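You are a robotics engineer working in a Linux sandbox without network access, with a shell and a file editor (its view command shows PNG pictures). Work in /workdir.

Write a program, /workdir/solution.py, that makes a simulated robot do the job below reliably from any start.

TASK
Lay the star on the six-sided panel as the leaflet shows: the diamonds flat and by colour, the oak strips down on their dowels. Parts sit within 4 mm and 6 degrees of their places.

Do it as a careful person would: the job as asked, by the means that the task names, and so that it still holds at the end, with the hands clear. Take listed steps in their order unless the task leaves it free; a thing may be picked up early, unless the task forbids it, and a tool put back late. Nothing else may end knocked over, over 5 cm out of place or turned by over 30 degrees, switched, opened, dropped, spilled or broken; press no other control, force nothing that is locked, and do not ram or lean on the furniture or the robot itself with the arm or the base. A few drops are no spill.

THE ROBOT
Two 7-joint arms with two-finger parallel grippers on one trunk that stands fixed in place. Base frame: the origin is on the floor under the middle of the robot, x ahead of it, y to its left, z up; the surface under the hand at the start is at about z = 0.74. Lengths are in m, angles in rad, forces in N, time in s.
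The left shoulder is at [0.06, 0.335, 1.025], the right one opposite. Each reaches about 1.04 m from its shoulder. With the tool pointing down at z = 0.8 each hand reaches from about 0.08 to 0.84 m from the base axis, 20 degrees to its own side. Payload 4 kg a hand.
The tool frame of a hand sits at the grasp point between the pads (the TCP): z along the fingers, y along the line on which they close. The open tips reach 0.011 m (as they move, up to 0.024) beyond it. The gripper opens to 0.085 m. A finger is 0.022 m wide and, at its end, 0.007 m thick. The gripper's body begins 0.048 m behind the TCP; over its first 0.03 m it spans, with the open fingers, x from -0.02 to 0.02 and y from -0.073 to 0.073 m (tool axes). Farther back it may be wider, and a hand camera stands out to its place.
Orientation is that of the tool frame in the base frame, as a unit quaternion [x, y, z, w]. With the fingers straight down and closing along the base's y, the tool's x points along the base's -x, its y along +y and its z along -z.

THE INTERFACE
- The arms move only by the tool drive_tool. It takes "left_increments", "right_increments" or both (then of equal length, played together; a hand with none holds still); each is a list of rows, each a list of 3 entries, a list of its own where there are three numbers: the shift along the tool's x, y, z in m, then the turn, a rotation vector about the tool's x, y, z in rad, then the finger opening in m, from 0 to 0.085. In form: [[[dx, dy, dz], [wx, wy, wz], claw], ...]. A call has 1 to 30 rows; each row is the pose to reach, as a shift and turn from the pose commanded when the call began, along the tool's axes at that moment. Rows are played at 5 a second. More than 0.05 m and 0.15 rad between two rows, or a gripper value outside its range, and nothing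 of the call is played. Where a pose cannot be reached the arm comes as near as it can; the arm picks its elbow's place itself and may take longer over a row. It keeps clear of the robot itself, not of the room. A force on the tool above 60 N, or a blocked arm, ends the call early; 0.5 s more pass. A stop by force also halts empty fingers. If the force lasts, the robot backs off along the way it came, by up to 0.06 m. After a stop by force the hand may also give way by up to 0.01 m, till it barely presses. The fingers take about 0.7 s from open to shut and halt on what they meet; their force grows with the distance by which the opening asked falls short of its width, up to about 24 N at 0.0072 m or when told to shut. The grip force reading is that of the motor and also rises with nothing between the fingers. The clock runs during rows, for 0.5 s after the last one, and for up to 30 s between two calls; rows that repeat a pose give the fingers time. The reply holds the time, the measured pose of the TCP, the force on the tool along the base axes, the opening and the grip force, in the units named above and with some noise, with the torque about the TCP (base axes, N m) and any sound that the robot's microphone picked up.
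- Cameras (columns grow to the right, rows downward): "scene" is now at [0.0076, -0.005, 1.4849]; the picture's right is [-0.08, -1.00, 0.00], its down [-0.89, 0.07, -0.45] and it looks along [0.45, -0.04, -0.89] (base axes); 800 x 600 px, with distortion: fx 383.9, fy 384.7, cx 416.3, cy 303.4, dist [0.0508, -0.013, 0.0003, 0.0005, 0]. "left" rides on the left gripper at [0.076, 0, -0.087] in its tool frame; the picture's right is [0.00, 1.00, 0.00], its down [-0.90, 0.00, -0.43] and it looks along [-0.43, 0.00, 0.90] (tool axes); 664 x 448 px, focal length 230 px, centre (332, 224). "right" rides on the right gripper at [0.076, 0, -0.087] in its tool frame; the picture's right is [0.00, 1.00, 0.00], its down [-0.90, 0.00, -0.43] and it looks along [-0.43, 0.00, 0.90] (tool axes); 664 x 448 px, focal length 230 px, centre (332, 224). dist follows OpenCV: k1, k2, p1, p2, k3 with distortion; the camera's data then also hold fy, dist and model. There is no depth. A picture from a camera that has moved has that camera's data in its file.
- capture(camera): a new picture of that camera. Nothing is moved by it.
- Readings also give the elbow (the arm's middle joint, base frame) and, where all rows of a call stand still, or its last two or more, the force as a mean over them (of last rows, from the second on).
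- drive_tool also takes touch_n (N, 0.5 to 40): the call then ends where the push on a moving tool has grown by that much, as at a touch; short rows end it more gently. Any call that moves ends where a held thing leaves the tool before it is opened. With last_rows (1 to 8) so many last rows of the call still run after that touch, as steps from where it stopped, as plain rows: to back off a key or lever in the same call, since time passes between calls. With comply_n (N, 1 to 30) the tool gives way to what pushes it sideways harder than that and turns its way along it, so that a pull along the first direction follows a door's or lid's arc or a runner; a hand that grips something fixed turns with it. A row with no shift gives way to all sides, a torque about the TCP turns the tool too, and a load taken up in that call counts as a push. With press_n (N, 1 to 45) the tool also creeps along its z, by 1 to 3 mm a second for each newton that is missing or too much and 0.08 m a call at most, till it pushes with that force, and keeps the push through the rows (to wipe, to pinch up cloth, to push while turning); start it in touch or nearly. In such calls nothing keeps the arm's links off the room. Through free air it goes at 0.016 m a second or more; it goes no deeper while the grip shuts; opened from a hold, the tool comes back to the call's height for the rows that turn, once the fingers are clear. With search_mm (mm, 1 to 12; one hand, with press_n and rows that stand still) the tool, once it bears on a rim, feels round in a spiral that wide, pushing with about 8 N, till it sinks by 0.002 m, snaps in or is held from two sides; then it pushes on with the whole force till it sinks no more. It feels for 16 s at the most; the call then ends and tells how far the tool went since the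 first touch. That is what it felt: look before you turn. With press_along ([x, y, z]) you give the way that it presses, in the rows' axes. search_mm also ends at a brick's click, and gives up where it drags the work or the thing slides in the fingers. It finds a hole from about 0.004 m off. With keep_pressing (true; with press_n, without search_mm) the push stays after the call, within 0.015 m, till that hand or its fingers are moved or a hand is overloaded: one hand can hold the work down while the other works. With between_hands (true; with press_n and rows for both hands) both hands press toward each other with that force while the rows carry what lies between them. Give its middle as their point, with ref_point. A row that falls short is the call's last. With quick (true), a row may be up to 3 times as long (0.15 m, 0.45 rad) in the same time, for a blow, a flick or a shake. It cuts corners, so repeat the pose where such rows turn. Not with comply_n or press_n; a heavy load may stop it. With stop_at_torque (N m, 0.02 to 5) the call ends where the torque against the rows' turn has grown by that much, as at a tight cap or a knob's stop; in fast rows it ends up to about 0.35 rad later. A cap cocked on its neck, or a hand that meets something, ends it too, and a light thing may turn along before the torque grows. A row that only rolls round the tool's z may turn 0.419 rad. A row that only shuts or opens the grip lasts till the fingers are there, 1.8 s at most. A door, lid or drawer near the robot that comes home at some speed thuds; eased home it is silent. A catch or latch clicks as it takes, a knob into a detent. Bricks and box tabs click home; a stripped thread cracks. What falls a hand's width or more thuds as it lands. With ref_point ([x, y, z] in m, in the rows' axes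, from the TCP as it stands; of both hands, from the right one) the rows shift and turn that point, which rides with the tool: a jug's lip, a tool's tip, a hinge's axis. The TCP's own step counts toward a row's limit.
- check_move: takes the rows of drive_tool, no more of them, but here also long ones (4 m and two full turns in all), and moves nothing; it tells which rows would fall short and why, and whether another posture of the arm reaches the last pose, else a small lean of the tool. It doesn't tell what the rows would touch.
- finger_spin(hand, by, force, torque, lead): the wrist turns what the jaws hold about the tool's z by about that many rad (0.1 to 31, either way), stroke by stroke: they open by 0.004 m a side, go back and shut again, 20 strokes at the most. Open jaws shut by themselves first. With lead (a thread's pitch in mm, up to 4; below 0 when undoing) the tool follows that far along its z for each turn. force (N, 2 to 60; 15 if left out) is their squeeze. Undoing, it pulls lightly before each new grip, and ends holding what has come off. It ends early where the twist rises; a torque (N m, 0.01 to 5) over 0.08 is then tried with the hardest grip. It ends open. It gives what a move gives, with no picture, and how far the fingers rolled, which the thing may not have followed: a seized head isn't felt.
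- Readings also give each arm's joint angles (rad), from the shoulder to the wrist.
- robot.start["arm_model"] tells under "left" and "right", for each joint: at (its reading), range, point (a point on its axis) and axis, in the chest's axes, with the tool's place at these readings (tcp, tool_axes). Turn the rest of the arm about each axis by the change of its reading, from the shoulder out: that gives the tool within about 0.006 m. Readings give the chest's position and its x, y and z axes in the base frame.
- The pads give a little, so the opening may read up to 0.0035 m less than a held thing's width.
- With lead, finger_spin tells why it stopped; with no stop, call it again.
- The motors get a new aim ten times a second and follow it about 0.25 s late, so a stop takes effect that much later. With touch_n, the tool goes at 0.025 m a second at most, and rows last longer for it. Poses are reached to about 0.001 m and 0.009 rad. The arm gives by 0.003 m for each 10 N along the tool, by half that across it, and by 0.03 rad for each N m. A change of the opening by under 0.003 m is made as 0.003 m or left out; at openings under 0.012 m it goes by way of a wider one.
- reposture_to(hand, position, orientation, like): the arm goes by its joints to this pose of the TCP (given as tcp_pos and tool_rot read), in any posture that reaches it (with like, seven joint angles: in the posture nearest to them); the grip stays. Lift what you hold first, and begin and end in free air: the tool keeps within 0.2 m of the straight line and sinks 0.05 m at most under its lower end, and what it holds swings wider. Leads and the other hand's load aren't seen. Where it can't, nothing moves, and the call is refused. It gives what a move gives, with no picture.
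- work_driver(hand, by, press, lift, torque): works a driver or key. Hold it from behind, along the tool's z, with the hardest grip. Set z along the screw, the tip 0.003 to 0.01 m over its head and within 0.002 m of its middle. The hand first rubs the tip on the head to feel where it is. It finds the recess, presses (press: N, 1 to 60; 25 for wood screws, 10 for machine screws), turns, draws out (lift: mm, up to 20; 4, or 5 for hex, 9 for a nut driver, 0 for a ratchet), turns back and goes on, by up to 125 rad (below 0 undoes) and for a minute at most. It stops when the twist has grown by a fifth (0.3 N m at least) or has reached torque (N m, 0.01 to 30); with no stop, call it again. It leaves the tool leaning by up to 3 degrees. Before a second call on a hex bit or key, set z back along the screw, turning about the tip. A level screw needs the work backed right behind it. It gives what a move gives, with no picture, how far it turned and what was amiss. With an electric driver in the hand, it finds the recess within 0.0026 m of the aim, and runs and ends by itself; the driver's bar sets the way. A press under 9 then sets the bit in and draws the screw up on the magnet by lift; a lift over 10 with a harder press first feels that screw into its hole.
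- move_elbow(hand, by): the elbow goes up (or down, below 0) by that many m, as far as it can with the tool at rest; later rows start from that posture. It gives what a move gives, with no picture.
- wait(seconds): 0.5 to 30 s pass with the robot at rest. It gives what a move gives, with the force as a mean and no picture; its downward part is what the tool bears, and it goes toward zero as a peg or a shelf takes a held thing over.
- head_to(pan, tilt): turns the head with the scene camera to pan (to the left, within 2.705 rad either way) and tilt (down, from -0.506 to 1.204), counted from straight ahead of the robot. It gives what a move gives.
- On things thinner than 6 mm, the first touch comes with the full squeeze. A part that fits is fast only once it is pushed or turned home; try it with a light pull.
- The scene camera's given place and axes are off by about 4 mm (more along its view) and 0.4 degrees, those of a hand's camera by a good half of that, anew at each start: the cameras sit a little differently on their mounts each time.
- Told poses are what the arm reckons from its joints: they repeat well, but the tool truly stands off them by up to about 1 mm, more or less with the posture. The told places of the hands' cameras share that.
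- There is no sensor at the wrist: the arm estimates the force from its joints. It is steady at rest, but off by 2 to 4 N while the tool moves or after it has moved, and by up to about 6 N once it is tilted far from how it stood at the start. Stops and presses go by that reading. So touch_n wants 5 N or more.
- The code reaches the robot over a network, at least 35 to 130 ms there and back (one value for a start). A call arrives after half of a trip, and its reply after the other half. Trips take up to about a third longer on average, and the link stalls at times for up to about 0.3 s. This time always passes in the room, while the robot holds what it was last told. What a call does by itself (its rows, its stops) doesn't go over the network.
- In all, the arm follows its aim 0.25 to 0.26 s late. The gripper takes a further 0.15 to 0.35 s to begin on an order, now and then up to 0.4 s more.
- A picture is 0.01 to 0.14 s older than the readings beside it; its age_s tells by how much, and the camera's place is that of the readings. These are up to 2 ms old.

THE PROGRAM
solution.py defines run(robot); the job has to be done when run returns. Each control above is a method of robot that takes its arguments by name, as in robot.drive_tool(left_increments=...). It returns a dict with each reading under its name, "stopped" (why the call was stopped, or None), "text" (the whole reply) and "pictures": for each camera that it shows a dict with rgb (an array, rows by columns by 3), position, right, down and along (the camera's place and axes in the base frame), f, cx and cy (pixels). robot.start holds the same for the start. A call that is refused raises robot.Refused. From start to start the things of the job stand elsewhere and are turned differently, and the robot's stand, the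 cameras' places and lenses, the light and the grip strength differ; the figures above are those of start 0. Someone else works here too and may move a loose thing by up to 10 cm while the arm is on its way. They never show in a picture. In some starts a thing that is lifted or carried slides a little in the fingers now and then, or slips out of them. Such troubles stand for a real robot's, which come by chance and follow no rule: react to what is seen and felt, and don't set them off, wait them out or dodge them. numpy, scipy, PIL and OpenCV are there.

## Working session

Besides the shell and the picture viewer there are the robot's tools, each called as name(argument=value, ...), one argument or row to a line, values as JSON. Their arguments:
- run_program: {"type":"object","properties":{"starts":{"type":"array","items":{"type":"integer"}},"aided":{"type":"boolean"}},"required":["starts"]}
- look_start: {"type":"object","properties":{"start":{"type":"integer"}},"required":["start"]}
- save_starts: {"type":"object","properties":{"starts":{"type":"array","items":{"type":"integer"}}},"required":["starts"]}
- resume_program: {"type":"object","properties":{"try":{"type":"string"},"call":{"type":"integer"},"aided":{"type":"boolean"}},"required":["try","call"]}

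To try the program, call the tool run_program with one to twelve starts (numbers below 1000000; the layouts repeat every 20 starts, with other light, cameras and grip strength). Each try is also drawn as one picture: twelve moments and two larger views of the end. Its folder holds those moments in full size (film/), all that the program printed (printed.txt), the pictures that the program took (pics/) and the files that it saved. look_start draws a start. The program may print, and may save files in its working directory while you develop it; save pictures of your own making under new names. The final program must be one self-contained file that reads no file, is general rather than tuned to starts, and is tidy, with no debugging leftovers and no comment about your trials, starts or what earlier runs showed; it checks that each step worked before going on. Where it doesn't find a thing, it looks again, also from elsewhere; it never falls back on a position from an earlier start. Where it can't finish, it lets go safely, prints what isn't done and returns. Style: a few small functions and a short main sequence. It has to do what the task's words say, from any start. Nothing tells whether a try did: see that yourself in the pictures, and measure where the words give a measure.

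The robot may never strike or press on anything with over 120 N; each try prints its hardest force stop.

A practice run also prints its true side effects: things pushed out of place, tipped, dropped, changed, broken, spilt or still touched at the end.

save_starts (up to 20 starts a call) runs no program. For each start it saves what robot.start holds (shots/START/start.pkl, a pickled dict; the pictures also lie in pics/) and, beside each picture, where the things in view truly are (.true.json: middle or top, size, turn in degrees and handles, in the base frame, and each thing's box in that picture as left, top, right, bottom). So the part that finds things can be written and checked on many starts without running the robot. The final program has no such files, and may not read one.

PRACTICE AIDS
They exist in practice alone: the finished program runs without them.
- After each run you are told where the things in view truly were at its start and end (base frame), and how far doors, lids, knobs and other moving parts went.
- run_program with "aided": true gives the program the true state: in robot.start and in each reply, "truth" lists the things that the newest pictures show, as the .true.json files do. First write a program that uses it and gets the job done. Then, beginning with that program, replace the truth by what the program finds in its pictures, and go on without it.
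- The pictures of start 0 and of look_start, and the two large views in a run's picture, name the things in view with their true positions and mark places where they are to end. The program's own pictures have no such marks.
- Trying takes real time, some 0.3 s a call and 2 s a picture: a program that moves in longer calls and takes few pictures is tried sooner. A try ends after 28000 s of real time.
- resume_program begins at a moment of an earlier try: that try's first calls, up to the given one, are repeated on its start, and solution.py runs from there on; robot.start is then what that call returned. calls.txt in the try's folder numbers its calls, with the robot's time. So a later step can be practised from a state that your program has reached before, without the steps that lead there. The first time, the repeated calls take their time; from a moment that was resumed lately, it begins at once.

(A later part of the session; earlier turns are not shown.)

View /workdir/pics/ends.png

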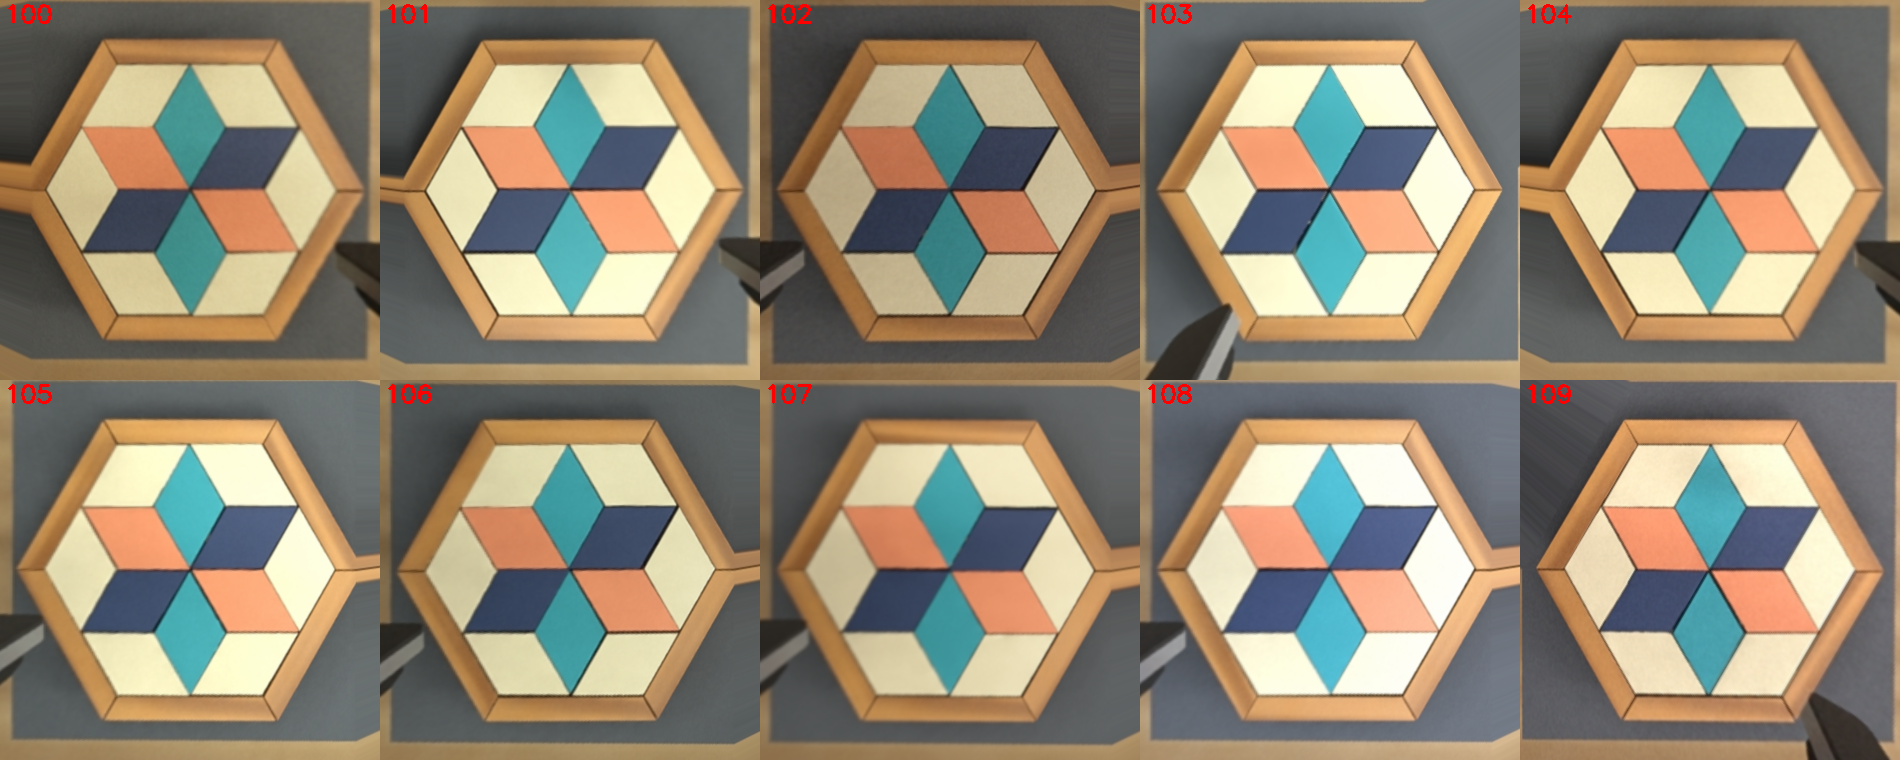

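run_program(
  starts=[110,111,112,113,114,115,116,117,118,119],
)

```text
start 110: the program ran to its end; ended at 1049 s after 572 calls; force stops 0; side effects: none; picture: runs/032_start110/film.png
truly, at the start (base frame, m): oak edge strip middle [0.643, -0.28, 0.757], turned -113.0 degrees; oak edge strip middle [0.614, 0.055, 0.757], turned -4.0 degrees; oak edge strip middle [0.669, -0.481, 0.754], turned 35.0 degrees; oak edge strip middle [0.66, 0.235, 0.754], turned 106.0 degrees; oak edge strip middle [0.572, -0.413, 0.757], turned -90.0 degrees; oak edge strip middle [0.569, 0.185, 0.757], turned 95.0 degrees; teal diamond middle [0.49, -0.323, 0.757], turned -6.0 degrees; orange diamond middle [0.385, 0.162, 0.757], turned 1.0 degrees; blue diamond middle [0.49, 0.291, 0.757], turned 85.0 degrees; teal diamond middle [0.389, -0.55, 0.757], turned 134.0 degrees; orange diamond middle [0.325, 0.072, 0.757], turned 88.0 degrees; blue diamond middle [0.498, -0.434, 0.757], turned 2.0 degrees; cream diamond middle [0.385, -0.323, 0.757], turned -3.0 degrees; cream diamond middle [0.365, -0.413, 0.757], turned -95.0 degrees; cream diamond middle [0.396, 0.297, 0.757], turned 66.0 degrees; cream diamond middle [0.451, 0.04, 0.757], turned -24.0 degrees
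truly, at the end (base frame, m): oak edge strip middle [0.532, -0.207, 0.769], turned -150.0 degrees; oak edge strip middle [0.395, -0.128, 0.769], turned 90.0 degrees; oak edge strip middle [0.441, -0.207, 0.769], turned 150.0 degrees; oak edge strip middle [0.44, -0.048, 0.769], turned 30.0 degrees; oak edge strip middle [0.578, -0.128, 0.769], turned -90.0 degrees; oak edge strip middle [0.532, -0.048, 0.769], turned -30.0 degrees; teal diamond middle [0.446, -0.127, 0.769], turned 0.0 degrees; orange diamond middle [0.507, -0.092, 0.769], turned 59.0 degrees; blue diamond middle [0.508, -0.164, 0.769], turned 120.0 degrees; teal diamond middle [0.528, -0.128, 0.769], turned -180.0 degrees; orange diamond middle [0.466, -0.164, 0.769], turned 60.0 degrees; blue diamond middle [0.466, -0.091, 0.769], turned -60.0 degrees; cream diamond middle [0.549, -0.092, 0.769], turned -60.0 degrees; cream diamond middle [0.549, -0.163, 0.769], turned -120.0 degrees; cream diamond middle [0.488, -0.055, 0.769], turned 0.0 degrees; cream diamond middle [0.424, -0.092, 0.769], turned 59.0 degrees
Looking again: the part could not be made out
The star is laid.

start 111: the program ran to its end; ended at 1169 s after 612 calls; force stops 0; side effects: none; picture: runs/032_start111/film.png
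truly, at the start (base frame, m): oak edge strip middle [0.617, -0.343, 0.757], turned -90.0 degrees; oak edge strip middle [0.667, 0.036, 0.748], turned 88.0 degrees; oak edge strip middle [0.663, -0.483, 0.755], turned -179.0 degrees; oak edge strip middle [0.617, 0.227, 0.757], turned -90.0 degrees; oak edge strip middle [0.572, -0.413, 0.757], turned -90.0 degrees; oak edge strip middle [0.572, 0.157, 0.757], turned -90.0 degrees; teal diamond middle [0.523, -0.303, 0.757], turned -160.0 degrees; orange diamond middle [0.385, 0.162, 0.757], turned 1.0 degrees; blue diamond middle [0.506, 0.29, 0.757], turned 110.0 degrees; teal diamond middle [0.379, -0.555, 0.757], turned -86.0 degrees; orange diamond middle [0.313, 0.017, 0.755], turned -92.0 degrees; blue diamond middle [0.49, -0.418, 0.757], turned 3.0 degrees; cream diamond middle [0.348, -0.306, 0.757], turned -68.0 degrees; cream diamond middle [0.342, -0.419, 0.757], turned -112.0 degrees; cream diamond middle [0.365, 0.274, 0.757], turned -134.0 degrees; cream diamond middle [0.49, 0.067, 0.757], turned 5.0 degrees
truly, at the end (base frame, m): oak edge strip middle [0.535, -0.208, 0.769], turned -149.0 degrees; oak edge strip middle [0.397, -0.13, 0.769], turned 90.0 degrees; oak edge strip middle [0.443, -0.209, 0.769], turned 151.0 degrees; oak edge strip middle [0.442, -0.05, 0.769], turned 30.0 degrees; oak edge strip middle [0.58, -0.128, 0.769], turned -89.0 degrees; oak edge strip middle [0.534, -0.05, 0.769], turned -30.0 degrees; teal diamond middle [0.448, -0.13, 0.769], turned -179.0 degrees; orange diamond middle [0.51, -0.093, 0.769], turned 61.0 degrees; blue diamond middle [0.51, -0.166, 0.769], turned 121.0 degrees; teal diamond middle [0.529, -0.129, 0.769], turned 1.0 degrees; orange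 diamond middle [0.469, -0.166, 0.769], turned -120.0 degrees; blue diamond middle [0.468, -0.093, 0.769], turned -59.0 degrees; cream diamond middle [0.427, -0.094, 0.769], turned -119.0 degrees; cream diamond middle [0.551, -0.092, 0.769], turned -59.0 degrees; cream diamond middle [0.551, -0.165, 0.769], turned -119.0 degrees; cream diamond middle [0.427, -0.165, 0.769], turned -59.0 degrees
Looking again: the fingers missed the part
Looking again: the part is not where it was
Looking again: the part is not where it was
Looking again: the part is not where it was
The star is laid.

start 112: the program ran to its end; ended at 1196 s after 625 calls; force stops 0; side effects: none; picture: runs/032_start112/film.png
truly, at the start (base frame, m): oak edge strip middle [0.709, -0.145, 0.754], turned -100.0 degrees; oak edge strip middle [0.679, 0.196, 0.757], turned -3.0 degrees; oak edge strip middle [0.667, -0.333, 0.757], turned -90.0 degrees; oak edge strip middle [0.692, 0.394, 0.757], turned -57.0 degrees; oak edge strip middle [0.622, -0.263, 0.757], turned -90.0 degrees; oak edge strip middle [0.622, 0.307, 0.757], turned -90.0 degrees; teal diamond middle [0.592, -0.138, 0.757], turned 167.0 degrees; orange diamond middle [0.393, 0.322, 0.757], turned -122.0 degrees; blue diamond middle [0.551, 0.462, 0.755], turned -131.0 degrees; teal diamond middle [0.445, -0.406, 0.757], turned 87.0 degrees; orange diamond middle [0.38, 0.216, 0.757], turned 47.0 degrees; blue diamond middle [0.518, -0.286, 0.757], turned 6.0 degrees; cream diamond middle [0.378, -0.176, 0.757], turned -37.0 degrees; cream diamond middle [0.405, -0.295, 0.757], turned 150.0 degrees; cream diamond middle [0.388, 0.462, 0.754], turned -11.0 degrees; cream diamond middle [0.521, 0.201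, 0.757], turned 179.0 degrees
truly, at the end (base frame, m): oak edge strip middle [0.447, 0.025, 0.769], turned 90.0 degrees; oak edge strip middle [0.584, -0.055, 0.769], turned -150.0 degrees; oak edge strip middle [0.63, 0.025, 0.769], turned -90.0 degrees; oak edge strip middle [0.492, 0.104, 0.769], turned 30.0 degrees; oak edge strip middle [0.492, -0.055, 0.769], turned 150.0 degrees; oak edge strip middle [0.584, 0.104, 0.769], turned -30.0 degrees; teal diamond middle [0.496, 0.024, 0.769], turned -180.0 degrees; orange diamond middle [0.559, 0.06, 0.769], turned -120.0 degrees; blue diamond middle [0.56, -0.012, 0.769], turned -59.0 degrees; teal diamond middle [0.58, 0.025, 0.769], turned 0.0 degrees; orange diamond middle [0.518, -0.012, 0.769], turned 61.0 degrees; blue diamond middle [0.518, 0.061, 0.769], turned -60.0 degrees; cream diamond middle [0.601, -0.012, 0.769], turned -119.0 degrees; cream diamond middle [0.6, 0.061, 0.769], turned 120.0 degrees; cream diamond middle [0.476, -0.012, 0.769], turned -59.0 degrees; cream diamond middle [0.539, 0.097, 0.769], turned 180.0 degrees
Looking again: stopped in row 12 (right hand): the held thing left the tool; the commanded pose is now the measured one
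The star is laid.

start 113: the program ran to its end; ended at 971 s after 535 calls; force stops 0; side effects: none; picture: runs/032_start113/film.png
truly, at the start (base frame, m): oak edge strip middle [0.62, -0.269, 0.757], turned -103.0 degrees; oak edge strip middle [0.617, 0.087, 0.757], turned -90.0 degrees; oak edge strip middle [0.617, -0.483, 0.757], turned -90.0 degrees; oak edge strip middle [0.66, 0.307, 0.748], turned 139.0 degrees; oak edge strip middle [0.576, -0.397, 0.757], turned -99.0 degrees; oak edge strip middle [0.572, 0.157, 0.757], turned -90.0 degrees; teal diamond middle [0.49, -0.323, 0.757], turned -6.0 degrees; orange diamond middle [0.358, 0.164, 0.757], turned -134.0 degrees; blue diamond middle [0.532, 0.26, 0.757], turned -7.0 degrees; teal diamond middle [0.357, -0.514, 0.757], turned 146.0 degrees; orange diamond middle [0.346, 0.046, 0.757], turned 0.0 degrees; blue diamond middle [0.493, -0.433, 0.757], turned 32.0 degrees; cream diamond middle [0.332, -0.301, 0.757], turned 139.0 degrees; cream diamond middle [0.385, -0.418, 0.757], turned 4.0 degrees; cream diamond middle [0.343, 0.268, 0.757], turned -150.0 degrees; cream diamond middle [0.49, 0.067, 0.757], turned 5.0 degrees
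truly, at the end (base frame, m): oak edge strip middle [0.534, -0.207, 0.769], turned -149.0 degrees; oak edge strip middle [0.397, -0.129, 0.769], turned 90.0 degrees; oak edge strip middle [0.58, -0.127, 0.769], turned -90.0 degrees; oak edge strip middle [0.441, -0.049, 0.769], turned 30.0 degrees; oak edge strip middle [0.443, -0.208, 0.769], turned 151.0 degrees; oak edge strip middle [0.533, -0.049, 0.769], turned -29.0 degrees; teal diamond middle [0.446, -0.129, 0.769], turned 0.0 degrees; orange diamond middle [0.51, -0.093, 0.769], turned -120.0 degrees; blue diamond middle [0.468, -0.093, 0.769], turned -60.0 degrees; teal diamond middle [0.531, -0.128, 0.769], turned -179.0 degrees; orange diamond middle [0.468, -0.165, 0.769], turned 60.0 degrees; blue diamond middle [0.509, -0.163, 0.769], turned 120.0 degrees; cream diamond middle [0.551, -0.091, 0.769], turned 120.0 degrees; cream diamond middle [0.551, -0.164, 0.769], turned 61.0 degrees; cream diamond middle [0.487, -0.057, 0.769], turned -179.0 degrees; cream diamond middle [0.427, -0.165, 0.769], turned -60.0 degrees
Looking again: the part could not be made out
The star is laid.

start 114: the program ran to its end; ended at 1168 s after 616 calls; force stops 0; side effects: none; picture: runs/032_start114/film.png
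truly, at the start (base frame, m): oak edge strip middle [0.753, -0.12, 0.757], turned 132.0 degrees; oak edge strip middle [0.765, 0.261, 0.755], turned -1.0 degrees; oak edge strip middle [0.757, -0.332, 0.755], turned -98.0 degrees; oak edge strip middle [0.738, 0.432, 0.757], turned 170.0 degrees; oak edge strip middle [0.672, -0.263, 0.757], turned -90.0 degrees; oak edge strip middle [0.672, 0.307, 0.757], turned -90.0 degrees; teal diamond middle [0.59, -0.173, 0.757], turned -6.0 degrees; orange diamond middle [0.485, 0.312, 0.757], turned 1.0 degrees; blue diamond middle [0.586, 0.437, 0.757], turned -115.0 degrees; teal diamond middle [0.476, -0.415, 0.756], turned 72.0 degrees; orange diamond middle [0.485, 0.217, 0.757], turned -4.0 degrees; blue diamond middle [0.56, -0.27, 0.757], turned 70.0 degrees; cream diamond middle [0.485, -0.173, 0.757], turned -3.0 degrees; cream diamond middle [0.453, -0.268, 0.757], turned -161.0 degrees; cream diamond middle [0.461, 0.425, 0.757], turned 82.0 degrees; cream diamond middle [0.59, 0.217, 0.757], turned 5.0 degrees
truly, at the end (base frame, m): oak edge strip middle [0.497, 0.023, 0.769], turned 90.0 degrees; oak edge strip middle [0.542, -0.056, 0.769], turned 151.0 degrees; oak edge strip middle [0.634, -0.056, 0.769], turned -149.0 degrees; oak edge strip middle [0.542, 0.102, 0.769], turned 30.0 degrees; oak edge strip middle [0.679, 0.024, 0.769], turned -90.0 degrees; oak edge strip middle [0.634, 0.102, 0.769], turned -30.0 degrees; teal diamond middle [0.546, 0.023, 0.769], turned 0.0 degrees; orange diamond middle [0.609, 0.059, 0.769], turned 60.0 degrees; blue diamond middle [0.568, 0.059, 0.769], turned -60.0 degrees; teal diamond middle [0.63, 0.024, 0.769], turned 0.0 degrees; orange diamond middle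 [0.568, -0.014, 0.769], turned 60.0 degrees; blue diamond middle [0.609, -0.012, 0.769], turned 120.0 degrees; cream diamond middle [0.65, -0.013, 0.769], turned 60.0 degrees; cream diamond middle [0.65, 0.06, 0.769], turned 120.0 degrees; cream diamond middle [0.588, 0.095, 0.769], turned 0.0 degrees; cream diamond middle [0.526, -0.013, 0.769], turned -60.0 degrees
The star is laid.

start 115: the program ran to its end; ended at 962 s after 533 calls; force stops 0; side effects: none; picture: runs/032_start115/film.png
truly, at the start (base frame, m): oak edge strip middle [0.699, -0.085, 0.757], turned 128.0 degrees; oak edge strip middle [0.684, 0.22, 0.757], turned -100.0 degrees; oak edge strip middle [0.667, -0.283, 0.757], turned -90.0 degrees; oak edge strip middle [0.679, 0.473, 0.757], turned 102.0 degrees; oak edge strip middle [0.622, -0.213, 0.757], turned -90.0 degrees; oak edge strip middle [0.622, 0.338, 0.757], turned -89.0 degrees; teal diamond middle [0.54, -0.123, 0.757], turned -6.0 degrees; orange diamond middle [0.435, 0.362, 0.757], turned 1.0 degrees; blue diamond middle [0.555, 0.449, 0.757], turned 7.0 degrees; teal diamond middle [0.424, -0.299, 0.757], turned 146.0 degrees; orange diamond middle [0.408, 0.256, 0.757], turned 179.0 degrees; blue diamond middle [0.54, -0.218, 0.757], turned 3.0 degrees; cream diamond middle [0.402, -0.111, 0.757], turned -142.0 degrees; cream diamond middle [0.435, -0.218, 0.757], turned 4.0 degrees; cream diamond middle [0.41, 0.455, 0.757], turned 10.0 degrees; cream diamond middle [0.54, 0.267, 0.757], turned 5.0 degrees
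truly, at the end (base frame, m): oak edge strip middle [0.447, 0.073, 0.769], turned 90.0 degrees; oak edge strip middle [0.493, 0.153, 0.769], turned 29.0 degrees; oak edge strip middle [0.584, -0.006, 0.769], turned -150.0 degrees; oak edge strip middle [0.492, -0.006, 0.769], turned 150.0 degrees; oak edge strip middle [0.63, 0.073, 0.769], turned -90.0 degrees; oak edge strip middle [0.584, 0.152, 0.769], turned -30.0 degrees; teal diamond middle [0.497, 0.074, 0.769], turned 0.0 degrees; orange diamond middle [0.518, 0.036, 0.769], turned 60.0 degrees; blue diamond middle [0.559, 0.037, 0.769], turned -60.0 degrees; teal diamond middle [0.58, 0.073, 0.769], turned -180.0 degrees; orange diamond middle [0.559, 0.109, 0.769], turned -120.0 degrees; blue diamond middle [0.518, 0.11, 0.769], turned -60.0 degrees; cream diamond middle [0.539, 0.001, 0.769], turned 180.0 degrees; cream diamond middle [0.601, 0.038, 0.769], turned 60.0 degrees; cream diamond middle [0.601, 0.11, 0.769], turned -60.0 degrees; cream diamond middle [0.476, 0.109, 0.769], turned 60.0 degrees
The star is laid.

start 116: the program ran to its end; ended at 1250 s after 669 calls; force stops 0; side effects: none; picture: runs/032_start116/film.png
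truly, at the start (base frame, m): oak edge strip middle [0.666, -0.247, 0.748], turned 90.0 degrees; oak edge strip middle [0.617, 0.137, 0.757], turned -90.0 degrees; oak edge strip middle [0.662, -0.435, 0.748], turned -88.0 degrees; oak edge strip middle [0.662, 0.285, 0.755], turned 5.0 degrees; oak edge strip middle [0.572, -0.363, 0.757], turned -90.0 degrees; oak edge strip middle [0.565, 0.24, 0.757], turned 94.0 degrees; teal diamond middle [0.49, -0.273, 0.757], turned -6.0 degrees; orange diamond middle [0.385, 0.212, 0.757], turned 1.0 degrees; blue diamond middle [0.501, 0.361, 0.755], turned 120.0 degrees; teal diamond middle [0.362, -0.488, 0.757], turned -123.0 degrees; orange diamond middle [0.358, 0.12, 0.757], turned 178.0 degrees; blue diamond middle [0.49, -0.368, 0.757], turned 3.0 degrees; cream diamond middle [0.353, -0.261, 0.757], turned 121.0 degrees; cream diamond middle [0.385, -0.368, 0.757], turned 4.0 degrees; cream diamond middle [0.356, 0.296, 0.757], turned 121.0 degrees; cream diamond middle [0.49, 0.117, 0.757], turned 5.0 degrees
truly, at the end (base frame, m): oak edge strip middle [0.44, -0.156, 0.769], turned 150.0 degrees; oak edge strip middle [0.395, -0.076, 0.769], turned 90.0 degrees; oak edge strip middle [0.531, -0.157, 0.769], turned -150.0 degrees; oak edge strip middle [0.441, 0.003, 0.769], turned 29.0 degrees; oak edge strip middle [0.578, -0.078, 0.769], turned -90.0 degrees; oak edge strip middle [0.532, 0.002, 0.769], turned -30.0 degrees; teal diamond middle [0.445, -0.076, 0.769], turned 0.0 degrees; orange diamond middle [0.508, -0.042, 0.769], turned 60.0 degrees; blue diamond middle [0.507, -0.113, 0.769], turned 120.0 degrees; teal diamond middle [0.529, -0.077, 0.769], turned 180.0 degrees; orange diamond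 middle [0.465, -0.112, 0.769], turned -120.0 degrees; blue diamond middle [0.466, -0.04, 0.769], turned -60.0 degrees; cream diamond middle [0.549, -0.041, 0.769], turned 120.0 degrees; cream diamond middle [0.487, -0.005, 0.769], turned 0.0 degrees; cream diamond middle [0.549, -0.113, 0.769], turned 60.0 degrees; cream diamond middle [0.425, -0.041, 0.769], turned 60.0 degrees
Looking again: stopped in row 6 (left hand): the held thing left the tool; the commanded pose is now the measured one
Looking again: the part does not sit in the fingers as it should
Looking again: stopped in row 9 (left hand): the held thing left the tool; the commanded pose is now the measured one
Looking again: the part is not where it was
Looking again: the part does not sit in the fingers as it should
Looking again: the part does not sit in the fingers as it should
The star is laid.

start 117: the program ran to its end; ended at 2459 s after 1013 calls; force stops 0; side effects: none; picture: runs/032_start117/film.png
truly, at the start (base frame, m): oak edge strip middle [0.668, -0.264, 0.757], turned 92.0 degrees; oak edge strip middle [0.722, 0.068, 0.748], turned 93.0 degrees; oak edge strip middle [0.667, -0.433, 0.757], turned -90.0 degrees; oak edge strip middle [0.676, 0.239, 0.757], turned -89.0 degrees; oak edge strip middle [0.622, -0.363, 0.757], turned -90.0 degrees; oak edge strip middle [0.622, 0.207, 0.757], turned -90.0 degrees; teal diamond middle [0.541, -0.257, 0.757], turned 65.0 degrees; orange diamond middle [0.435, 0.212, 0.757], turned 1.0 degrees; blue diamond middle [0.538, 0.293, 0.757], turned -11.0 degrees; teal diamond middle [0.435, -0.463, 0.757], turned 2.0 degrees; orange diamond middle [0.43, 0.14, 0.757], turned -9.0 degrees; blue diamond middle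 [0.54, -0.368, 0.757], turned 3.0 degrees; cream diamond middle [0.4, -0.259, 0.757], turned -37.0 degrees; cream diamond middle [0.435, -0.368, 0.757], turned 4.0 degrees; cream diamond middle [0.435, 0.307, 0.757], turned -2.0 degrees; cream diamond middle [0.54, 0.117, 0.757], turned 5.0 degrees
truly, at the end (base frame, m): oak edge strip middle [0.628, -0.077, 0.769], turned -90.0 degrees; oak edge strip middle [0.445, -0.078, 0.769], turned 90.0 degrees; oak edge strip middle [0.582, -0.157, 0.769], turned -150.0 degrees; oak edge strip middle [0.491, 0.002, 0.769], turned 30.0 degrees; oak edge strip middle [0.49, -0.157, 0.769], turned 150.0 degrees; oak edge strip middle [0.582, 0.001, 0.769], turned -30.0 degrees; teal diamond middle [0.496, -0.077, 0.769], turned -1.0 degrees; orange diamond middle [0.558, -0.042, 0.769], turned 60.0 degrees; blue diamond middle [0.558, -0.114, 0.769], turned -60.0 degrees; teal diamond middle [0.578, -0.078, 0.769], turned 0.0 degrees; orange diamond middle [0.516, -0.115, 0.769], turned 59.0 degrees; blue diamond middle [0.516, -0.041, 0.769], turned -60.0 degrees; cream diamond middle [0.599, -0.041, 0.769], turned -60.0 degrees; cream diamond middle [0.475, -0.041, 0.769], turned 60.0 degrees; cream diamond middle [0.6, -0.114, 0.769], turned 60.0 degrees; cream diamond middle [0.537, -0.15, 0.769], turned 0.0 degrees
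Looking again: stopped in row 5 (right hand): the held thing left the tool; the commanded pose is now the measured one
Looking again: stopped in row 4 (left hand): the held thing left the tool; the commanded pose is now the measured one
Looking again: what was seen belongs to the panel or to a laid part
Looking again: the part is not where it was
Looking again: the part is not where it was
Looking again: what was seen belongs to the panel or to a laid part
Looking again: the part is not where it was
Looking again: the part could not be made out
Looking again: the part is not where it was
Looking again: the part is not where it was
Looking again: the part is not where it was
Looking again: the part is not where it was
Looking again: the part is not where it was
Looking again: the part is not where it was
Looking again: the part could not be made out
Looking again: the part is not where it was
Looking again: the part could not be made out
The star is laid.

start 118: the program ran to its end; ended at 1204 s after 604 calls; force stops 0; side effects: none; picture: runs/032_start118/film.png
truly, at the start (base frame, m): oak edge strip middle [0.661, -0.318, 0.755], turned 126.0 degrees; oak edge strip middle [0.632, 0.048, 0.757], turned 89.0 degrees; oak edge strip middle [0.649, -0.467, 0.757], turned -50.0 degrees; oak edge strip middle [0.614, 0.261, 0.757], turned 166.0 degrees; oak edge strip middle [0.572, -0.413, 0.757], turned -90.0 degrees; oak edge strip middle [0.572, 0.157, 0.757], turned -90.0 degrees; teal diamond middle [0.49, -0.323, 0.757], turned -6.0 degrees; orange diamond middle [0.363, 0.161, 0.757], turned 17.0 degrees; blue diamond middle [0.486, 0.273, 0.757], turned -45.0 degrees; teal diamond middle [0.384, -0.555, 0.757], turned -120.0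 degrees; orange diamond middle [0.342, 0.03, 0.757], turned 2.0 degrees; blue diamond middle [0.49, -0.418, 0.757], turned 3.0 degrees; cream diamond middle [0.394, -0.315, 0.757], turned -95.0 degrees; cream diamond middle [0.385, -0.418, 0.757], turned 4.0 degrees; cream diamond middle [0.385, 0.257, 0.757], turned -2.0 degrees; cream diamond middle [0.49, 0.067, 0.757], turned 5.0 degrees
truly, at the end (base frame, m): oak edge strip middle [0.397, -0.128, 0.769], turned 90.0 degrees; oak edge strip middle [0.443, -0.208, 0.769], turned 150.0 degrees; oak edge strip middle [0.443, -0.049, 0.769], turned 29.0 degrees; oak edge strip middle [0.534, -0.208, 0.769], turned -150.0 degrees; oak edge strip middle [0.58, -0.128, 0.769], turned -90.0 degrees; oak edge strip middle [0.534, -0.049, 0.769], turned -30.0 degrees; teal diamond middle [0.447, -0.128, 0.769], turned 0.0 degrees; orange diamond middle [0.509, -0.093, 0.769], turned 60.0 degrees; blue diamond middle [0.51, -0.165, 0.769], turned -61.0 degrees; teal diamond middle [0.531, -0.128, 0.769], turned 180.0 degrees; orange diamond middle [0.468, -0.165, 0.769], turned 61.0 degrees; blue diamond middle [0.468, -0.092, 0.769], turned -60.0 degrees; cream diamond middle [0.551, -0.164, 0.769], turned -120.0 degrees; cream diamond middle [0.427, -0.165, 0.769], turned -60.0 degrees; cream diamond middle [0.551, -0.092, 0.769], turned -60.0 degrees; cream diamond middle [0.489, -0.201, 0.769], turned 0.0 degrees
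Looking again: the part is not where it was
Looking again: the part is not where it was
Looking again: the part is not where it was
Looking again: the part is not where it was
Looking again: the part is not where it was
The star is laid.

start 119: the program ran to its end; ended at 1012 s after 559 calls; force stops 0; side effects: none; picture: runs/032_start119/film.png
truly, at the start (base frame, m): oak edge strip middle [0.659, -0.12, 0.755], turned -61.0 degrees; oak edge strip middle [0.649, 0.207, 0.757], turned 86.0 degrees; oak edge strip middle [0.617, -0.333, 0.757], turned -90.0 degrees; oak edge strip middle [0.644, 0.415, 0.757], turned -40.0 degrees; oak edge strip middle [0.572, -0.263, 0.757], turned -90.0 degrees; oak edge strip middle [0.572, 0.307, 0.757], turned -90.0 degrees; teal diamond middle [0.508, -0.165, 0.757], turned 65.0 degrees; orange diamond middle [0.385, 0.312, 0.757], turned 1.0 degrees; blue diamond middle [0.487, 0.435, 0.757], turned -126.0 degrees; teal diamond middle [0.37, -0.389, 0.757], turned 152.0 degrees; orange diamond middle [0.351, 0.201, 0.757], turned 102.0 degrees; blue diamond middle [0.49, -0.268, 0.757], turned 3.0 degrees; cream diamond middle [0.375, -0.131, 0.757], turned 0.0 degrees; cream diamond middle [0.366, -0.26, 0.757], turned 7.0 degrees; cream diamond middle [0.37, 0.448, 0.757], turned -15.0 degrees; cream diamond middle [0.44, 0.2, 0.757], turned 118.0 degrees
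truly, at the end (base frame, m): oak edge strip middle [0.397, 0.022, 0.769], turned 90.0 degrees; oak edge strip middle [0.442, 0.101, 0.769], turned 30.0 degrees; oak edge strip middle [0.535, -0.057, 0.769], turned -150.0 degrees; oak edge strip middle [0.443, -0.057, 0.769], turned 150.0 degrees; oak edge strip middle [0.58, 0.023, 0.769], turned -90.0 degrees; oak edge strip middle [0.534, 0.102, 0.769], turned -30.0 degrees; teal diamond middle [0.448, 0.022, 0.769], turned 1.0 degrees; orange diamond middle [0.469, -0.014, 0.769], turned 61.0 degrees; blue diamond middle [0.51, -0.014, 0.769], turned -59.0 degrees; teal diamond middle [0.529, 0.022, 0.769], turned -179.0 degrees; orange diamond middle [0.51, 0.058, 0.769], turned 61.0 degrees; blue diamond middle [0.469, 0.059, 0.769], turned -59.0 degrees; cream diamond middle [0.552, -0.013, 0.769], turned 60.0 degrees; cream diamond middle [0.551, 0.059, 0.769], turned -60.0 degrees; cream diamond middle [0.489, 0.095, 0.769], turned 0.0 degrees; cream diamond middle [0.49, -0.05, 0.769], turned -179.0 degrees
The star is laid.
```

```bash
cd /workdir && cat > ends032.txt <<'EOF'
110 o .532 -.207 -150 o .395 -.128 90 o .441 -.207 150 o .44 -.048 30 o .578 -.128 -90 o .532 -.048 -30 t .446 -.127 0 r .507 -.092 59 b .508 -.164 120 t .528 -.128 -180 r .466 -.164 60 b .466 -.091 -60 c .549 -.092 -60 c .549 -.163 -120 c .488 -.055 0 c .424 -.092 59
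111 o .535 -.208 -149 o .397 -.13 90 o .443 -.209 151 o .442 -.05 30 o .58 -.128 -89 o .534 -.05 -30 t .448 -.13 -179 r .51 -.093 61 b .51 -.166 121 t .529 -.129 1 r .469 -.166 -120 b .468 -.093 -59 c .427 -.094 -119 c .551 -.092 -59 c .551 -.165 -119 c .427 -.165 -59
112 o .447 .025 90 o .584 -.055 -150 o .63 .025 -90 o .492 .104 30 o .492 -.055 150 o .584 .104 -30 t .496 .024 -180 r .559 .06 -120 b .56 -.012 -59 t .58 .025 0 r .518 -.012 61 b .518 .061 -60 c .601 -.012 -119 c .6 .061 120 c .476 -.012 -59 c .539 .097 180
113 o .534 -.207 -149 o .397 -.129 90 o .58 -.127 -90 o .441 -.049 30 o .443 -.208 151 o .533 -.049 -29 t .446 -.129 0 r .51 -.093 -120 b .468 -.093 -60 t .531 -.128 -179 r .468 -.165 60 b .509 -.163 120 c .551 -.091 120 c .551 -.164 61 c .487 -.057 -179 c .427 -.165 -60
114 o .497 .023 90 o .542 -.056 151 o .634 -.056 -149 o .542 .102 30 o .679 .024 -90 o .634 .102 -30 t .546 .023 0 r .609 .059 60 b .568 .059 -60 t .63 .024 0 r .568 -.014 60 b .609 -.012 120 c .65 -.013 60 c .65 .06 120 c .588 .095 0 c .526 -.013 -60
115 o .447 .073 90 o .493 .153 29 o .584 -.006 -150 o .492 -.006 150 o .63 .073 -90 o .584 .152 -30 t .497 .074 0 r .518 .036 60 b .559 .037 -60 t .58 .073 -180 r .559 .109 -120 b .518 .11 -60 c .539 .001 180 c .601 .038 60 c .601 .11 -60 c .476 .109 60
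116 o .44 -.156 150 o .395 -.076 90 o .531 -.157 -150 o .441 .003 29 o .578 -.078 -90 o .532 .002 -30 t .445 -.076 0 r .508 -.042 60 b .507 -.113 120 t .529 -.077 180 r .465 -.112 -120 b .466 -.04 -60 c .549 -.041 120 c .487 -.005 0 c .549 -.113 60 c .425 -.041 60
117 o .628 -.077 -90 o .445 -.078 90 o .582 -.157 -150 o .491 .002 30 o .49 -.157 150 o .582 .001 -30 t .496 -.077 -1 r .558 -.042 60 b .558 -.114 -60 t .578 -.078 0 r .516 -.115 59 b .516 -.041 -60 c .599 -.041 -60 c .475 -.041 60 c .6 -.114 60 c .537 -.15 0
118 o .397 -.128 90 o .443 -.208 150 o .443 -.049 29 o .534 -.208 -150 o .58 -.128 -90 o .534 -.049 -30 t .447 -.128 0 r .509 -.093 60 b .51 -.165 -61 t .531 -.128 180 r .468 -.165 61 b .468 -.092 -60 c .551 -.164 -120 c .427 -.165 -60 c .551 -.092 -60 c .489 -.201 0
119 o .397 .022 90 o .442 .101 30 o .535 -.057 -150 o .443 -.057 150 o .58 .023 -90 o .534 .102 -30 t .448 .022 1 r .469 -.014 61 b .51 -.014 -59 t .529 .022 -179 r .51 .058 61 b .469 .059 -59 c .552 -.013 60 c .551 .059 -60 c .489 .095 0 c .49 -.05 -179
EOF
python3 verify.py 032
```

```text
110 listed: max 1.9 mm 1.1 deg | unlisted: cream 0.4mm z-0.1 +0.2deg fit 0.81; cream 0.8mm z+0.1 -0.1deg fit 0.91
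111 listed: max 1.2 mm 0.6 deg | unlisted: cream 0.2mm z-0.2 +0.5deg fit 0.88; cream 0.5mm z-0.0 +0.3deg fit 0.86
112 listed: max 1.3 mm 1.0 deg | unlisted: cream 1.1mm z+0.7 +0.5deg fit 0.85; cream 1.0mm z+0.5 -0.0deg fit 0.90
113 listed: max 1.9 mm 0.5 deg | unlisted: cream 0.1mm z+0.4 +0.0deg fit 0.89; cream 0.8mm z-0.2 -0.2deg fit 0.92
114 listed: max 1.4 mm 0.9 deg | unlisted: cream 0.8mm z-0.3 -0.1deg fit 0.89; cream 0.4mm z+0.3 -0.3deg fit 0.93
115 listed: max 1.4 mm 0.9 deg | unlisted: cream 0.3mm z-1.7 +0.5deg fit 0.66; cream 1.4mm z+0.4 -0.1deg fit 0.84
116 listed: max 1.4 mm 0.5 deg | unlisted: cream 1.5mm z-0.6 +0.7deg fit 0.93; cream 0.7mm z-0.8 +0.4deg fit 0.92
117 listed: max 1.5 mm 1.0 deg | unlisted: cream 0.2mm z-0.2 -0.0deg fit 0.96; cream 1.1mm z-0.8 -0.5deg fit 0.93
118 listed: max 1.1 mm 1.0 deg | unlisted: cream 0.6mm z+0.4 +0.1deg fit 0.86; cream 1.1mm z+0.2 -0.6deg fit 0.94
119 listed: max 1.7 mm 0.7 deg | unlisted: cream 0.8mm z-0.0 -0.1deg fit 0.93; cream 0.9mm z+0.4 +0.5deg fit 0.82
```

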